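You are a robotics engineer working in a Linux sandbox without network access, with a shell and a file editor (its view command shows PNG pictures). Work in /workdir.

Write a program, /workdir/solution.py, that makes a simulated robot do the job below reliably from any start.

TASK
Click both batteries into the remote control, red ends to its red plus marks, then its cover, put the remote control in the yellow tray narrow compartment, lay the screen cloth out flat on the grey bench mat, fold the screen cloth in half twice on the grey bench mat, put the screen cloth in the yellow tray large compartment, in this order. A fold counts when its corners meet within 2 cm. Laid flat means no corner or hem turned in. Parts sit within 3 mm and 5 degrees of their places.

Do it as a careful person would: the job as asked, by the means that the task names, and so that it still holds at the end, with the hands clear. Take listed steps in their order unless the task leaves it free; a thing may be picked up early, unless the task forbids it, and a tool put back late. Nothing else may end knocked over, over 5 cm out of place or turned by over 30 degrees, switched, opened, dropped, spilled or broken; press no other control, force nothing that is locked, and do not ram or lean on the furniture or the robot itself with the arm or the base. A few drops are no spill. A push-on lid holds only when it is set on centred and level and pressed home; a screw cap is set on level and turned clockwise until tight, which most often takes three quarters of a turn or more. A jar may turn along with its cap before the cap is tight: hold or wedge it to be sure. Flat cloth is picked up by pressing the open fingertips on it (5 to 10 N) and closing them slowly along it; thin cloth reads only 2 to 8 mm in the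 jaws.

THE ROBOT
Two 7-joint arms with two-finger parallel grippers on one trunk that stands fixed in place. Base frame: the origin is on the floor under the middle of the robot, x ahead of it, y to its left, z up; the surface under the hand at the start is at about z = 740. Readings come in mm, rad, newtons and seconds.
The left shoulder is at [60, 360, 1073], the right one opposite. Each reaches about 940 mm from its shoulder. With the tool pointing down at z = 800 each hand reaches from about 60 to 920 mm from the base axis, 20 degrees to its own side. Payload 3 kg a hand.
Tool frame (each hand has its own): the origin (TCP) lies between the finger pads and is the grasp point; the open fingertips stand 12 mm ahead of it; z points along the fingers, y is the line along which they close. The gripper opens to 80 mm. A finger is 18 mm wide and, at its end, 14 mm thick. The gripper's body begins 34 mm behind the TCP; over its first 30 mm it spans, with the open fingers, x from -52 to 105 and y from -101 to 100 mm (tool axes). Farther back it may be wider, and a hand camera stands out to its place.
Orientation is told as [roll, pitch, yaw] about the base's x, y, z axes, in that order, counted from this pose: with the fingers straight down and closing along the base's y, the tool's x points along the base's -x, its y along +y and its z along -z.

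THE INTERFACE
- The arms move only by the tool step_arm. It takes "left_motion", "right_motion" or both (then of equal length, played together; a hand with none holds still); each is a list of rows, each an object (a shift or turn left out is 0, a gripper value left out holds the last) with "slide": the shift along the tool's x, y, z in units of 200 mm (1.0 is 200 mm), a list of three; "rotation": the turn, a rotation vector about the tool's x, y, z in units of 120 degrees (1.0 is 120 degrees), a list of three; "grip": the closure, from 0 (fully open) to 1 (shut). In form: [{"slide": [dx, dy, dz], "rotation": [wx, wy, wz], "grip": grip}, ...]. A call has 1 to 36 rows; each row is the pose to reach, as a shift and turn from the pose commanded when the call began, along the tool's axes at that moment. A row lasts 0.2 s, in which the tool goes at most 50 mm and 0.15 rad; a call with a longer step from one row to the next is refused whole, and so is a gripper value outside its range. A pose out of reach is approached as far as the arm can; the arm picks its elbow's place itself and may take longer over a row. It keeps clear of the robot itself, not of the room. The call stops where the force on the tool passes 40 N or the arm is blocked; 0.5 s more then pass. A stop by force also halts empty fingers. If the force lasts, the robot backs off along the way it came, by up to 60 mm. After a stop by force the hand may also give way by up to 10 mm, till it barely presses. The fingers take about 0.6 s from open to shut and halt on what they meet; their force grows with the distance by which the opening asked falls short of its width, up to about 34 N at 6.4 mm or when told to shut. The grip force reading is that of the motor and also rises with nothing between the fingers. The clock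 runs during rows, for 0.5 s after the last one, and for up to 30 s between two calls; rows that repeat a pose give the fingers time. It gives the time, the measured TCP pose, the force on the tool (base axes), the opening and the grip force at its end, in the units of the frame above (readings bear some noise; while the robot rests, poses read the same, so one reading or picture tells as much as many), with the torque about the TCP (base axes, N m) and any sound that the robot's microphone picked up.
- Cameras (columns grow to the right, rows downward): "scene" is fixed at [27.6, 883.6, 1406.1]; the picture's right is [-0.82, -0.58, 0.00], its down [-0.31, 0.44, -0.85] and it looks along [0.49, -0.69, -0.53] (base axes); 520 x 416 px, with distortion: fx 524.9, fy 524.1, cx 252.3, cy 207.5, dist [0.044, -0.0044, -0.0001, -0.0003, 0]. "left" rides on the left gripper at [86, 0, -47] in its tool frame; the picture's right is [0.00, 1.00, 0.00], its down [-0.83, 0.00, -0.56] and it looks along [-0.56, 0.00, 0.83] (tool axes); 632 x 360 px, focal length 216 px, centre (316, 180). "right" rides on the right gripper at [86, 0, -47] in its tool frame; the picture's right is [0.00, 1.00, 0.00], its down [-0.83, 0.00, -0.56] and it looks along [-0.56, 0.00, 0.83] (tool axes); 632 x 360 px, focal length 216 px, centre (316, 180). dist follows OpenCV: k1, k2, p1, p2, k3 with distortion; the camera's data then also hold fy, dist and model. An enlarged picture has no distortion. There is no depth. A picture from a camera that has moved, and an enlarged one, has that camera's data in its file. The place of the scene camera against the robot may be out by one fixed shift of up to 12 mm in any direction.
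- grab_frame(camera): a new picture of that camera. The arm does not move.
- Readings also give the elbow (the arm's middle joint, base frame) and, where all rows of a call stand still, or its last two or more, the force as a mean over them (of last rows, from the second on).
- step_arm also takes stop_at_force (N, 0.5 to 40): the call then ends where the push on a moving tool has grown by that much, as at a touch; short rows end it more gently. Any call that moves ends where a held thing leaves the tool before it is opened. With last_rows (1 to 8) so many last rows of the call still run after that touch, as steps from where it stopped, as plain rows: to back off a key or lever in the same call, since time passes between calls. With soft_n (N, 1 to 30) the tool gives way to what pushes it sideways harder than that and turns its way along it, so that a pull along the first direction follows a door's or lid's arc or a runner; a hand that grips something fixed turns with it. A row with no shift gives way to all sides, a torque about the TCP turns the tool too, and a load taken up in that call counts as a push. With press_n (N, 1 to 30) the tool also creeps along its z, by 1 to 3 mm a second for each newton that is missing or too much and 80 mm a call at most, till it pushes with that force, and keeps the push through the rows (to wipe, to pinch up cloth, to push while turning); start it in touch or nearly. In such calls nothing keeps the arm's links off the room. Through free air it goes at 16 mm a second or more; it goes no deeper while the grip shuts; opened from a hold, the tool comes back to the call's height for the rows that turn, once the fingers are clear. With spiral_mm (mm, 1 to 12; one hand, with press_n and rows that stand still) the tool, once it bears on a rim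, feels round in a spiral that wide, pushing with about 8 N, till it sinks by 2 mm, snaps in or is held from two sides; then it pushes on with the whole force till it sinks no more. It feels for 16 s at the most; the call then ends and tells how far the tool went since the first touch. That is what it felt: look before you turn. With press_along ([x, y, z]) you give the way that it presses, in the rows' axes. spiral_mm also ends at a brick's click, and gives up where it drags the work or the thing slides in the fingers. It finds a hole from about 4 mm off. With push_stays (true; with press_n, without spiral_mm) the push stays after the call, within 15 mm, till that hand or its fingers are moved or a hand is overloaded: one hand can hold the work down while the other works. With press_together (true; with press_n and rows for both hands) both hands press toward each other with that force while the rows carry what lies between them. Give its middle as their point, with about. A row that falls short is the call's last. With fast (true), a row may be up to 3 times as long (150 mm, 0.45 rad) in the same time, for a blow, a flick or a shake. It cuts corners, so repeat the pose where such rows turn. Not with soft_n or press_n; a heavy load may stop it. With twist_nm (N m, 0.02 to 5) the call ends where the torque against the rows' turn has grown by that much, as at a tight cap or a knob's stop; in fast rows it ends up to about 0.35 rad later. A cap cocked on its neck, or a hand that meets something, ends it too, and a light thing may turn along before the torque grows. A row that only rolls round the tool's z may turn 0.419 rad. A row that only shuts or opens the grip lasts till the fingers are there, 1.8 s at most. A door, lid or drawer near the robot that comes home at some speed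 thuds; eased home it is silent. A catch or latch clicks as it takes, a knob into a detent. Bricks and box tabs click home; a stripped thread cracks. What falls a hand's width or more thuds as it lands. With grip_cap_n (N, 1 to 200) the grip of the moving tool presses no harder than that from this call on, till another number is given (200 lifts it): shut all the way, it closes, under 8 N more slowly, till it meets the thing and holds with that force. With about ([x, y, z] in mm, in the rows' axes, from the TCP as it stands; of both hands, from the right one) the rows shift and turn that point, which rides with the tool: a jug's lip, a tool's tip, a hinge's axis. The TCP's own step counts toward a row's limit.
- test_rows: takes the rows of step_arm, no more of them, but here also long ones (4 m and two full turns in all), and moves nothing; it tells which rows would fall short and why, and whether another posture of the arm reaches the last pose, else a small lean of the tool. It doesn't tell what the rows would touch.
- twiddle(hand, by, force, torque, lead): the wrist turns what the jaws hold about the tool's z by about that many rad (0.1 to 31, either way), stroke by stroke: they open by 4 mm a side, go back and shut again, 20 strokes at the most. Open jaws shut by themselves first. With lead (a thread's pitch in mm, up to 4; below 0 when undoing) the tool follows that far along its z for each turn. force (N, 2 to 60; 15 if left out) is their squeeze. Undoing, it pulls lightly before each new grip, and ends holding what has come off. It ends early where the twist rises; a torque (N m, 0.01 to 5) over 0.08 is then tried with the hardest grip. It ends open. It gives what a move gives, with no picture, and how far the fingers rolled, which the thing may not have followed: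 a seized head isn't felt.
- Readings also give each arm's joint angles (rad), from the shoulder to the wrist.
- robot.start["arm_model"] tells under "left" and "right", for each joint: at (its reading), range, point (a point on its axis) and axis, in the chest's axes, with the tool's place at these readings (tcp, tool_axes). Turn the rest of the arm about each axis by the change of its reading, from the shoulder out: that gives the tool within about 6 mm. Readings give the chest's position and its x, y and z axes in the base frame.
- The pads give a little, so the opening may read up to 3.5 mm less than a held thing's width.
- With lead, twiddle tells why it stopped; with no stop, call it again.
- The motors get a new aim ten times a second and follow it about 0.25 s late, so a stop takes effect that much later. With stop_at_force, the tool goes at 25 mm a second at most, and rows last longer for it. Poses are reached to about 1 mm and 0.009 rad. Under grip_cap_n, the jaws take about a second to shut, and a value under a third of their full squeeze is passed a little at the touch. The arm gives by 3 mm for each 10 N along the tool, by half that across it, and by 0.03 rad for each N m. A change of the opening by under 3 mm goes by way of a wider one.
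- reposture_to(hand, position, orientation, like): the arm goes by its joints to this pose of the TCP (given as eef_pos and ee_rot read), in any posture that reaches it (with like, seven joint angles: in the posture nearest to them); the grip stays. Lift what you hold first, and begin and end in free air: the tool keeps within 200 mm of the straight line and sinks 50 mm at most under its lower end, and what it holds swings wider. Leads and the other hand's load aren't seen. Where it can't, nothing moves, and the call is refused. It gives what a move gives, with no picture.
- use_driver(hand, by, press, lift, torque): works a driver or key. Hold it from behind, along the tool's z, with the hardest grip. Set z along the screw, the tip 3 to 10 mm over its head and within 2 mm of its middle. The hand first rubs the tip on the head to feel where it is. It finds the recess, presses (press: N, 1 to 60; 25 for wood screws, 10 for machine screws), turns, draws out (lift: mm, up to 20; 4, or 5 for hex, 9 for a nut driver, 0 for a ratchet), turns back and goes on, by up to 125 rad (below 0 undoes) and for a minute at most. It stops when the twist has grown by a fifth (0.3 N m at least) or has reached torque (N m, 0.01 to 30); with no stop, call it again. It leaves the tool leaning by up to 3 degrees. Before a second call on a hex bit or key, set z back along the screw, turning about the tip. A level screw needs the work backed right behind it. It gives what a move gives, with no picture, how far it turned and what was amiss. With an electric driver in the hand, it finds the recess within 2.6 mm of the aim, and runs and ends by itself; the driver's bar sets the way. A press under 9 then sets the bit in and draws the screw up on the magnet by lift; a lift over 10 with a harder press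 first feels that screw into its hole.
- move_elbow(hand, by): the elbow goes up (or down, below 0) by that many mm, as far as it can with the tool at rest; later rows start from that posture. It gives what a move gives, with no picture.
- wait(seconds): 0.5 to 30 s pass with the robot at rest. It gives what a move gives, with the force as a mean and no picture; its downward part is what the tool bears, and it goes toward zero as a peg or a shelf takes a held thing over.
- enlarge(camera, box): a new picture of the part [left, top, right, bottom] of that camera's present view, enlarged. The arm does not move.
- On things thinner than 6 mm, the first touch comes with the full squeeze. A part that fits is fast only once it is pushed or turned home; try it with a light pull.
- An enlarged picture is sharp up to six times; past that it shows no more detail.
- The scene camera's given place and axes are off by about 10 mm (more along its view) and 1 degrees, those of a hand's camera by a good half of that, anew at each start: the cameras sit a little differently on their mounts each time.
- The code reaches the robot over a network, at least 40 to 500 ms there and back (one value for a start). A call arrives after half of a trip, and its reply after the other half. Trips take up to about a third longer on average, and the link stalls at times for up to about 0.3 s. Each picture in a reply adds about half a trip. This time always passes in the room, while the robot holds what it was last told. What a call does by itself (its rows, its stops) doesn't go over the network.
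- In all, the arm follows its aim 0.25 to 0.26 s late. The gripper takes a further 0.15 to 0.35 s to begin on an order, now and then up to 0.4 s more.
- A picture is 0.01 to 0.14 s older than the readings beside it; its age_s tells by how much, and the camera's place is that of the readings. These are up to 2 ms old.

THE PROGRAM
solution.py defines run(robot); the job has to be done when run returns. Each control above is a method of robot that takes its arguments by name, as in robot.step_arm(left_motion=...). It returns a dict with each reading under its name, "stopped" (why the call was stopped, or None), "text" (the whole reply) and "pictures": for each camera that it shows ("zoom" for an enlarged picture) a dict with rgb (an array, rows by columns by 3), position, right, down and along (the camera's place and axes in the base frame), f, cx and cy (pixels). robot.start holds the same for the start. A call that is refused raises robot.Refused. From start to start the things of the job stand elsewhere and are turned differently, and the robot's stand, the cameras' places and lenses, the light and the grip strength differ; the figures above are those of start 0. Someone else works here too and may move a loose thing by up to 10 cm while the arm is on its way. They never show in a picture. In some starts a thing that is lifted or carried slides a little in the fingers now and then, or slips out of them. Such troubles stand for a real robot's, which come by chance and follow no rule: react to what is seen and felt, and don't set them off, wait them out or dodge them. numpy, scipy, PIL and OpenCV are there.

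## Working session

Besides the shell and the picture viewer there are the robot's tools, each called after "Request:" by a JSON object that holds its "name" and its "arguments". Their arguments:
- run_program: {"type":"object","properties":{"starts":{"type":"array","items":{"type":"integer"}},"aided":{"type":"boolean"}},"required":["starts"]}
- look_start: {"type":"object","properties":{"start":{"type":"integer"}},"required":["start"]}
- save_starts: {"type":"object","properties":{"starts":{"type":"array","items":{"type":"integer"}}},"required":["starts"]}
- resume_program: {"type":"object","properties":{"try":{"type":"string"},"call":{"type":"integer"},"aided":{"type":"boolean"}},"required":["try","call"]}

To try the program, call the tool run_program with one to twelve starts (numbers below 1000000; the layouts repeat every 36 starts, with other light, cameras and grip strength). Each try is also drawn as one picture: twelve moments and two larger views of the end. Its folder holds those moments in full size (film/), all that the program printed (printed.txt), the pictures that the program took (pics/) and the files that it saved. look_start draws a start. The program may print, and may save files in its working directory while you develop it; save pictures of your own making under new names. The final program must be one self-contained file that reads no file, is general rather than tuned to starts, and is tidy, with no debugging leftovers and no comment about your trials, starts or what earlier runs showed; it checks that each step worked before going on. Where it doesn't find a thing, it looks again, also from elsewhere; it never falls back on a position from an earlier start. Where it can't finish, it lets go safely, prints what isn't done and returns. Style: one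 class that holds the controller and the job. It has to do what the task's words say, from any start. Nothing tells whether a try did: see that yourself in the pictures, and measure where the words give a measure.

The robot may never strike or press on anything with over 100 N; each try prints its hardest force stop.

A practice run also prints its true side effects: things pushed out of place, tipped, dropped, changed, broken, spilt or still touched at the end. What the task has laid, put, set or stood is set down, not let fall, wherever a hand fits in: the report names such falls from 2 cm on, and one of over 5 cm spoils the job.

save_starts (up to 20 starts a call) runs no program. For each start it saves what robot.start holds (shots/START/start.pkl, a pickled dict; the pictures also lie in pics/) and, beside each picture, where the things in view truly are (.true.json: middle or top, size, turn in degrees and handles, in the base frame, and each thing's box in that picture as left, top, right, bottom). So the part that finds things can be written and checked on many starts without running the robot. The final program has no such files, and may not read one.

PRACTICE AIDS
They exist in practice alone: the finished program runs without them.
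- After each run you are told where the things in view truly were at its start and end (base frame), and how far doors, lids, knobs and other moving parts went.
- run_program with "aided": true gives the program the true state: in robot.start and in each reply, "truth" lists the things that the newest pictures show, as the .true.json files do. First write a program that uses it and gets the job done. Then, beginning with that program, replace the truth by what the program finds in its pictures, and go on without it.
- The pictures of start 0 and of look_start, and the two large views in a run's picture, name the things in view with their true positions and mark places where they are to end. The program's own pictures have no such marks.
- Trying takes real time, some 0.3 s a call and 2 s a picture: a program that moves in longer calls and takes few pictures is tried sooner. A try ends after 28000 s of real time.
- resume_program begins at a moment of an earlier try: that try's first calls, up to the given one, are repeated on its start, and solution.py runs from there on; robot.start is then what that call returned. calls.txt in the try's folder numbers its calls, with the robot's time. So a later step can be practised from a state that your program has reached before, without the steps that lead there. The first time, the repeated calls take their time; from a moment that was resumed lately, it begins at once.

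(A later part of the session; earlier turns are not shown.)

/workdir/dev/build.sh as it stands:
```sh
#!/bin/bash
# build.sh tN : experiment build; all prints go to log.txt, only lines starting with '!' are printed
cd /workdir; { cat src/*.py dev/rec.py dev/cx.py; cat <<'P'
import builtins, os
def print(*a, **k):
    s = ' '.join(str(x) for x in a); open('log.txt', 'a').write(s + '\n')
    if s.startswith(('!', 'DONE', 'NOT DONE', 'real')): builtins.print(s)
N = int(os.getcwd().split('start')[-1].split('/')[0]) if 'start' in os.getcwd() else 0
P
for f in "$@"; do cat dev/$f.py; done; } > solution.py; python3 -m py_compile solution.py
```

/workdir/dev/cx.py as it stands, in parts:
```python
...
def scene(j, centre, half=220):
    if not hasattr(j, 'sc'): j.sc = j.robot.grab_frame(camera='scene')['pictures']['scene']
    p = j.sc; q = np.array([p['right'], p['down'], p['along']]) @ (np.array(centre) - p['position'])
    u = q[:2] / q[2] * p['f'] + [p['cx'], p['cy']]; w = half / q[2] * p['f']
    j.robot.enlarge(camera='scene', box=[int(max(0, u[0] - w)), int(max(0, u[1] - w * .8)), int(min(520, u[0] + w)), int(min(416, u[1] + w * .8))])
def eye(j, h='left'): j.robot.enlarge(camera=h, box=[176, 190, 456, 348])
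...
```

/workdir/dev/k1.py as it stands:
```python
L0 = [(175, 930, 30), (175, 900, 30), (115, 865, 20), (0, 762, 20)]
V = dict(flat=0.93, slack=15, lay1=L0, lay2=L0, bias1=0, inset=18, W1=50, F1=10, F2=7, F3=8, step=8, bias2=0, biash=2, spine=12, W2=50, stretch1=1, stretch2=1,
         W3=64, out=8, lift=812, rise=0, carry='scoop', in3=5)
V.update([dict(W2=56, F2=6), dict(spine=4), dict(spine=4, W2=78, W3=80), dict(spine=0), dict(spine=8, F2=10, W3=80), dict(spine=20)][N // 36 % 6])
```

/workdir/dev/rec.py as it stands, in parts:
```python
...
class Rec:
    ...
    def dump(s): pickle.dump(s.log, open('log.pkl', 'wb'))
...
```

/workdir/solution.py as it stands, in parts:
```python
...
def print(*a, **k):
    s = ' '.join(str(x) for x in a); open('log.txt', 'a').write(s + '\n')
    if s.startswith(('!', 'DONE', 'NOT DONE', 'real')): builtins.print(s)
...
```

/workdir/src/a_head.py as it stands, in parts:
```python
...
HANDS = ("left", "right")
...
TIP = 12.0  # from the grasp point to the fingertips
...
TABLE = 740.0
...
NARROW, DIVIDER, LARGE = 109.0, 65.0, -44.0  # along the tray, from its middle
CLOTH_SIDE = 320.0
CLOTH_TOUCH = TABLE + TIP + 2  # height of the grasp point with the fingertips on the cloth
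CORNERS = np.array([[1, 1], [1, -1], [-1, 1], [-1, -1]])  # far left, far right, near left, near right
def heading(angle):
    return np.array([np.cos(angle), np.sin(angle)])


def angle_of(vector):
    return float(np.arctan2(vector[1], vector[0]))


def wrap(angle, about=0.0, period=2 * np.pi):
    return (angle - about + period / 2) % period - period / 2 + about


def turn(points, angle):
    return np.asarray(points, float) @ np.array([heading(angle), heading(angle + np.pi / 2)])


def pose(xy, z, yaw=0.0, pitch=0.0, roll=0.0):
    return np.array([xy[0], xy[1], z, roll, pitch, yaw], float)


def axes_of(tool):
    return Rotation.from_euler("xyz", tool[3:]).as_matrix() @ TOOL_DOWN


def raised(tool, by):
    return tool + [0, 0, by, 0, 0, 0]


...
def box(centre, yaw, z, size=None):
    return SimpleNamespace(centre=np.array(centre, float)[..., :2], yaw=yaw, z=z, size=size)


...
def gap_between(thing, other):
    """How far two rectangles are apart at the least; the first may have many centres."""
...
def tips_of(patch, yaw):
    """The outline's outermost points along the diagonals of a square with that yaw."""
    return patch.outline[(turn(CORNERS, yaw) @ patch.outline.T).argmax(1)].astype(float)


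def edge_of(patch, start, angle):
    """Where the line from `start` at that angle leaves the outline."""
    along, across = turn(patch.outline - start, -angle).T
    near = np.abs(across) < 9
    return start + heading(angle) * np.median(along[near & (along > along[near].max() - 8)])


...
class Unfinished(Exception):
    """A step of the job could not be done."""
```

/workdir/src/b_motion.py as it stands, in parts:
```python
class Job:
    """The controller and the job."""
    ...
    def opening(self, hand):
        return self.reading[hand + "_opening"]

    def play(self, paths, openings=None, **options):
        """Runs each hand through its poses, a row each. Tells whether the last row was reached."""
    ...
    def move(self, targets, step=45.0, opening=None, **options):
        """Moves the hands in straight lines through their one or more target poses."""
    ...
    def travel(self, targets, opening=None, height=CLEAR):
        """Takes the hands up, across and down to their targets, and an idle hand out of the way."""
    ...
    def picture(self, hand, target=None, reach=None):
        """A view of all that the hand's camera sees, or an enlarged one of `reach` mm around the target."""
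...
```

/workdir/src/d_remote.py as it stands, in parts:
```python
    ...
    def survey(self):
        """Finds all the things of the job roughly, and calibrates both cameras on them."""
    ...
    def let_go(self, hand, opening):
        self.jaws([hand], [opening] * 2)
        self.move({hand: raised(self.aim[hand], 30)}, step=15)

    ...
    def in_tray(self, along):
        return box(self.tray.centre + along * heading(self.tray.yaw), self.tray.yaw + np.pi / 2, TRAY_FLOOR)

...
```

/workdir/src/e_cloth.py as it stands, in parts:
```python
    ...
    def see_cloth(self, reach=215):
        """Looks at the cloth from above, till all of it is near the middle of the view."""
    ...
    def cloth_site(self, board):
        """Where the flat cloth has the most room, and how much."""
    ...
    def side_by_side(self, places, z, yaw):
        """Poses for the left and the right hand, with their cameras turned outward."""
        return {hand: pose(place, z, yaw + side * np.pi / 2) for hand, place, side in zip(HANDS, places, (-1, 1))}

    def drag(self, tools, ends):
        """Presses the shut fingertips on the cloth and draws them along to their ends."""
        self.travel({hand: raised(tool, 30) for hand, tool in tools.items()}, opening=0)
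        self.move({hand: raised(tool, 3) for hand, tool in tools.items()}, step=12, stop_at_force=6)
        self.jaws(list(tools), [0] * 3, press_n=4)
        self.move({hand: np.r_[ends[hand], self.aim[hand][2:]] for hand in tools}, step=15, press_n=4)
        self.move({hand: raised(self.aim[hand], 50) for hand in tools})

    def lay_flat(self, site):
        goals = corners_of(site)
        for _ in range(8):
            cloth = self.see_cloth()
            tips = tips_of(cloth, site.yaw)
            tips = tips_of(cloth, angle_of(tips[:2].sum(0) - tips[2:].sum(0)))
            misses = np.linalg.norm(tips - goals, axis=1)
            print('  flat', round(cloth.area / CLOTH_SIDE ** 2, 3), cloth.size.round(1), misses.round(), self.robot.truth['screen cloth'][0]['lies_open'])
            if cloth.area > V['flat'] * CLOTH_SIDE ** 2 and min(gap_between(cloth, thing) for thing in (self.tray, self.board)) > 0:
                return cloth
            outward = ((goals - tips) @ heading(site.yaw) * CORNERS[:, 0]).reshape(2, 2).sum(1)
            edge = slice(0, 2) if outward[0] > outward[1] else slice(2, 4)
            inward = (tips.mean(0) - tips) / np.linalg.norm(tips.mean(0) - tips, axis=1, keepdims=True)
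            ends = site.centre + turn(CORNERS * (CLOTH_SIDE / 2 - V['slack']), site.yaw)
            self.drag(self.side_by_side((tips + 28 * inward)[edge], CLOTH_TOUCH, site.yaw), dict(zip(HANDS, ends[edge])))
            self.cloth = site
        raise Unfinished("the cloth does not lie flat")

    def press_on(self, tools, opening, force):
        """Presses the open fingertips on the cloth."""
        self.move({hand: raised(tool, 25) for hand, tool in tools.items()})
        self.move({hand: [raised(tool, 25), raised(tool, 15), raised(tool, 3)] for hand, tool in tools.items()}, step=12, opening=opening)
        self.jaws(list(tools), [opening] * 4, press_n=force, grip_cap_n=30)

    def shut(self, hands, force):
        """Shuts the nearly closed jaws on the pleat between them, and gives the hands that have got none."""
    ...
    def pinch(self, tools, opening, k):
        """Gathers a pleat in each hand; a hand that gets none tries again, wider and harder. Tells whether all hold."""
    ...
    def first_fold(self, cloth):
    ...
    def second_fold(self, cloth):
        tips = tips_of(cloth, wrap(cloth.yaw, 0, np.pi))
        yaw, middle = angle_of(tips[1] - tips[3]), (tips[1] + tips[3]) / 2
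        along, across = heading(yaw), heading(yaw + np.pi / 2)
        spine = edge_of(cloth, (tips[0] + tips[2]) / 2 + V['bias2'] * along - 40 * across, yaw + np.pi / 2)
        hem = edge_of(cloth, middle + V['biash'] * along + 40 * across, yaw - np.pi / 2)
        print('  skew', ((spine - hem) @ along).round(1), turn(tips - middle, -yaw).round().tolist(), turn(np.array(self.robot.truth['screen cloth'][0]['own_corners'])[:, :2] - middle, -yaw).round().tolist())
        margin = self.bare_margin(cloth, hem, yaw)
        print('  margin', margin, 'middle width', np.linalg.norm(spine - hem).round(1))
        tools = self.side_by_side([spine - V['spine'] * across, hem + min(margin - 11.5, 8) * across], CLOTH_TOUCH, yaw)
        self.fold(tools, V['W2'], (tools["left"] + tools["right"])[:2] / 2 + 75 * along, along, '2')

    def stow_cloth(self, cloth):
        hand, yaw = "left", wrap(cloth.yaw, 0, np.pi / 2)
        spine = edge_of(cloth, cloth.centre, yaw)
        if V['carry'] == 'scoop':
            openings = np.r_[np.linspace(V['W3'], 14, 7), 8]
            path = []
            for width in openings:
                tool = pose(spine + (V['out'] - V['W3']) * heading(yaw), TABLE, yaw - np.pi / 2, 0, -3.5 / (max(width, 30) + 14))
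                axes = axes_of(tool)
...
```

View /workdir/v/a.png

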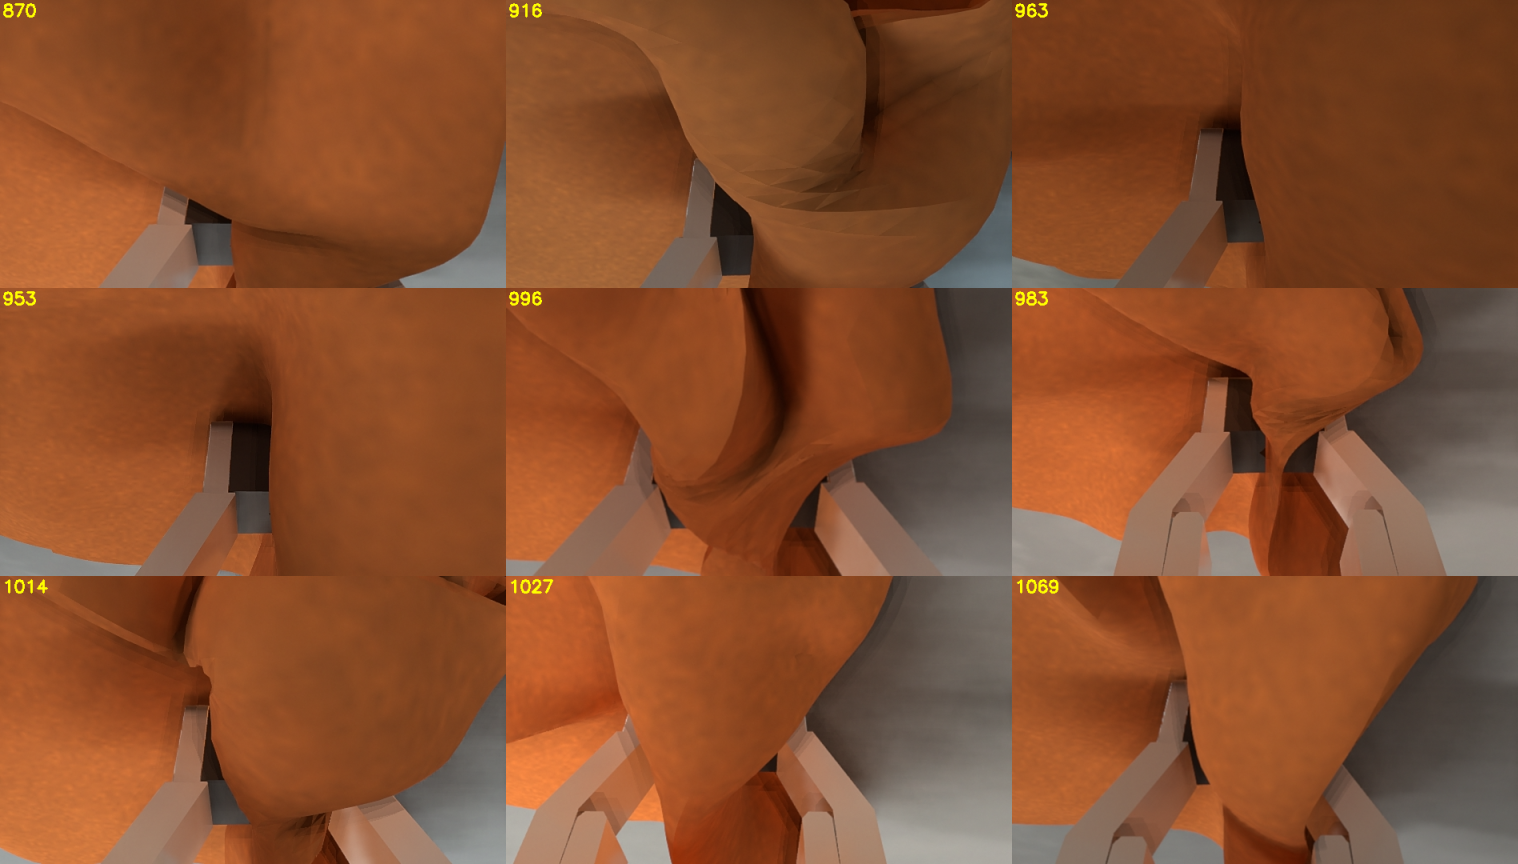

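```bash
cd /workdir
python3 - <<'E'
s=open('src/e_cloth.py').read()
a=s.index("    def lay_flat"); b=s.index("    def press_on")
s=s[:a]+'''    def lay_flat(self, site):
        """Pulls the far and the near corners outward in turn, till the cloth shows its full size every way."""
        for pull in range(9):
            cloth = self.see_cloth()
            tips = tips_of(cloth, site.yaw)
            yaw = angle_of(tips[:2].sum(0) - tips[2:].sum(0))
            tips = tips_of(cloth, yaw)
            spans = [np.linalg.norm(np.subtract(*(edge_of(cloth, cloth.centre + aside * heading(way + np.pi / 2), way + back)
                                                  for back in (0, np.pi))))
                     for way in (yaw, yaw + np.pi / 2) for aside in np.linspace(-0.35, 0.35, 7) * cloth.size[1]]
            print('  flat', round(cloth.area / CLOTH_SIDE ** 2, 3), round(min(spans)), self.robot.truth['screen cloth'][0]['lies_open'])
            if pull % 2 == 0 and cloth.area > V['flat'] * CLOTH_SIDE ** 2 and min(spans) > V['span'] and min(gap_between(cloth, thing) for thing in (self.tray, self.board)) > 0:
                return cloth
            edge = slice(2, 4) if pull % 2 else slice(0, 2)
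            inward = (tips.mean(0) - tips) / np.linalg.norm(tips.mean(0) - tips, axis=1, keepdims=True)
            ends = site.centre + turn(CORNERS * (CLOTH_SIDE / 2 - V['slack']) + [V['over'] * (1 - pull % 2), 0], site.yaw)
            self.drag(self.side_by_side((tips + 28 * inward)[edge], CLOTH_TOUCH, site.yaw), dict(zip(HANDS, ends[edge])))
            self.cloth = site
        raise Unfinished("the cloth does not lie flat")

'''+s[b:]
s=s.replace("""(tools["left"] + tools["right"])[:2] / 2 + 75 * along, along, '2')""","""(tools["left"] + tools["right"])[:2] / 2 - 75 * along, -along, '2')""")
a=s.index("    def stow_cloth")
s=s[:a]+'''    def turn_stack(self, cloth, by):
        """Turns the folded cloth about its middle under the open fingertips."""
        yaw = wrap(cloth.yaw, 0, np.pi / 2)
        tool = pose(cloth.centre, CLOTH_TOUCH + 1, yaw - np.pi / 2 * (by > 0))
        self.travel({"left": raised(tool, 35)}, opening=78)
        self.press_on({"left": tool}, 78, V['Ft'])
        self.move({"left": self.aim["left"] + [0, 0, 0, 0, 0, by]}, press_n=V['Ft'])
        self.move({"left": raised(self.aim["left"], 50)})
        self.cloth = box(cloth.centre, yaw + by, cloth.z)

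    def stow_cloth(self, cloth):
        hand, yaw = "left", wrap(cloth.yaw, 0, np.pi / 2)
        goal = self.in_tray(LARGE)
        goal.yaw = wrap(self.tray.yaw, 0, np.pi / 2)
        lead = np.pi / 4 if V['carry'] == 'corner' else np.pi / 2
        out, way, twist = heading(yaw + lead), heading(goal.yaw + lead), lead - np.pi / 2
        if V['carry'] == 'scoop':
            spine = edge_of(cloth, cloth.centre, yaw + lead)
            openings = np.r_[np.arange(V['W3'], 9, -7), 8]
            path = []
            for width in openings:
                tool = pose(spine + (V['out'] - V['W3']) * out, TABLE, yaw, 0, -3.5 / (max(width, 30) + 14))
                axes = axes_of(tool)
                path.append(tool - np.r_[(axes @ [0, -width / 2, TIP])[:2], (axes @ [0, width / 2 + 14, TIP])[2], 0, 0, 0])
            self.travel({hand: raised(path[0], 35)}, opening=openings[0])
            self.press_on({hand: path[0]}, openings[0], V['F3'])
            sunk = self.aim[hand][2] - path[0][2]
            self.play({hand: [raised(tool, sunk) for tool in path[1:-1]]}, openings[1:-1], press_n=V['F3'])
            held, rest = not self.shut([hand], V['F3']), 100 - V['W3']
        elif V['carry'] == 'along':
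            twist = -np.pi / 2
            tool = pose(edge_of(cloth, cloth.centre, yaw + lead) - V['in3'] * out, CLOTH_TOUCH + 2, yaw + twist)
            held, rest = self.pinch({hand: tool}, V['W3'], '3'), 82 - V['in3']
        else:
            twist -= np.pi / 2
            tool = pose(tips_of(cloth, yaw)[0] - V['in3'] * out, TABLE + TIP, yaw + twist)
            held, rest = self.pinch({hand: tool}, V['W3'], '3'), 115 - V['in3']
        peek(self, '3', 'pinched', out, cloth.centre)
        if held:
            self.move({hand: pose(self.aim[hand][:2] + 8 * out, 780, yaw + twist)}, step=10)
            self.move({hand: pose(self.aim[hand][:2] + 20 * out, V['lift'], yaw + twist)}, step=12)
            peek(self, '3', 'lifted', out, cloth.centre)
            self.move({hand: [pose(goal.centre - back * way, V['lift'], goal.yaw + twist) for back in (110, 30)]}, step=18)
            peek(self, '3', 'rim', way, goal.centre)
            self.move({hand: [pose(goal.centre + (rest - 26) * way, 805, goal.yaw + twist), pose(goal.centre + rest * way, 763, goal.yaw + twist)]}, step=15)
            peek(self, '3', 'laid', way, goal.centre)
            self.play({hand: [self.aim[hand] + np.r_[way * (width - 8) / 2 * (twist == 0), 0, 0, 0, 0] for width in (16, 24, 32, 32)]}, [16, 24, 32, 32])
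        self.let_go(hand, 32)
'''
open('src/e_cloth.py','w').write(s)
open('dev/k1.py','w').write("""L0 = [(175, 930, 30), (175, 900, 30), (115, 865, 20), (0, 762, 20)]
V = dict(flat=0.93, span=300, over=10, slack=15, lay1=L0, lay2=L0, bias1=0, inset=18, W1=50, F1=10, F2=8, F3=6, step=8, bias2=0, biash=2, spine=4, W2=50, stretch1=1, stretch2=1,
         W3=36, out=8, lift=812, carry='scoop', in3=5, Ft=4)
V.update([dict(), dict(W3=26, spine=0, F3=4), dict(carry='corner', W3=78, in3=24, F3=2), dict(W3=48, bias2=-5), dict(carry='along', W3=50, in3=2, F3=8, spine=0, bias2=-5), dict(W3=80, spine=8, bias2=3, Ft=8)][N // 36 % 6])
""")
open('dev/kk.py','w').write('''def corners(j): return np.array(j.robot.truth['screen cloth'][0]['own_corners'])
fmt = lambda L: ' '.join('(%d %d)' % tuple(d) for d in np.round(L))
def gaps(j, tag):
    K = corners(j)[:, :2]; yaw = wrap(j.cloth.yaw, 0, np.pi / 2)
    if tag == 'strip': L = turn(K - K[0], -yaw); print('!', tag, fmt([L[3], L[2] - L[1]]))
    elif tag != 'flat':
        yaw = wrap(j.cloth.yaw, angle_of(K.mean(0) - j.cloth.centre) + np.pi / 4, np.pi / 2)
        print('!', tag, fmt(turn(K[1:] - K[0], -yaw)), 'max', round(max(np.linalg.norm(a - b) for a in K for b in K)), j.cloth.size.round())
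    views[tag] = (j.cloth, K, j.lens)
views = {}
def peek(j, k, tag, way, middle):
    if k == '1' or tag in ('before', 900, 865): return
    if tag == 'low': views[k + 'low'] = [j.picture(h) for h in HANDS]
    elif tag == 'pinched':
        if k == '2': return
        eye(j)
    else: scene(j, np.r_[middle, 830 if tag == 930 else 770], 170)
    K = corners(j); D = turn((K[1:] - K[0])[:, :2], -angle_of(-way))
    print('  c' + k, tag, fmt(D), (K[1:, 2] - K[0, 2]) if tag == 930 else '', [j.opening(h) for h in HANDS])
def run(robot):
    t0 = time.time(); robot = Rec(robot); j = Job(robot)
    try:
        j.survey(); room, site = j.cloth_site(j.board); print(' site', round(room), site.centre.round(), round(np.degrees(site.yaw)))
        c = j.lay_flat(site); gaps(j, 'flat')
        j.first_fold(c); c = j.see_cloth(); gaps(j, 'strip'); print('  call', len(robot.log) - 1)
        j.second_fold(c); c = j.see_cloth(140); gaps(j, 'quarter'); print('  call', len(robot.log) - 1)
        j.turn_stack(c, np.pi / 2 if V['carry'] == 'corner' else -np.pi / 2); c = j.see_cloth(140); gaps(j, 'turned'); print('  call', len(robot.log) - 1)
        j.stow_cloth(c); j.cloth = j.in_tray(LARGE); c = j.see_cloth(140); gaps(j, 'tray'); print('DONE', turn(c.centre - j.in_tray(LARGE).centre, -j.tray.yaw).round(), round(time.time() - t0))
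    except Unfinished as e: print('NOT DONE', e)
    pickle.dump(views, open('views.pkl', 'wb'))
''')
E
cat > dev/lg.sh <<'E'
#!/bin/bash
# lg.sh run : condensed logs sorted by variant
for n in $(ls -d /workdir/runs/$1_start* | sed 's/.*start//' | sort -n); do echo "== $n v$((n/36%6)) L$((n%36)): $(grep -v -E "lens|board|  mat|rise|  laid|HARD|skew|site|${2:-xxxx}" /workdir/runs/$1_start$n/log.txt | sed 's/stops so far.*//; s/middle width.*//; s/^ *//' | cut -c1-110 | tr '\n' '|')"; done
E
chmod +x dev/lg.sh; dev/build.sh k1 kk; python3 -c "print([36*k+l for k,ls in zip(range(30,36),[(6,35),(16,3),(27,17),(24,11),(35,19),(3,25)]) for l in ls])"
```

```text
[1086, 1115, 1132, 1119, 1179, 1169, 1212, 1199, 1259, 1243, 1263, 1285]
```

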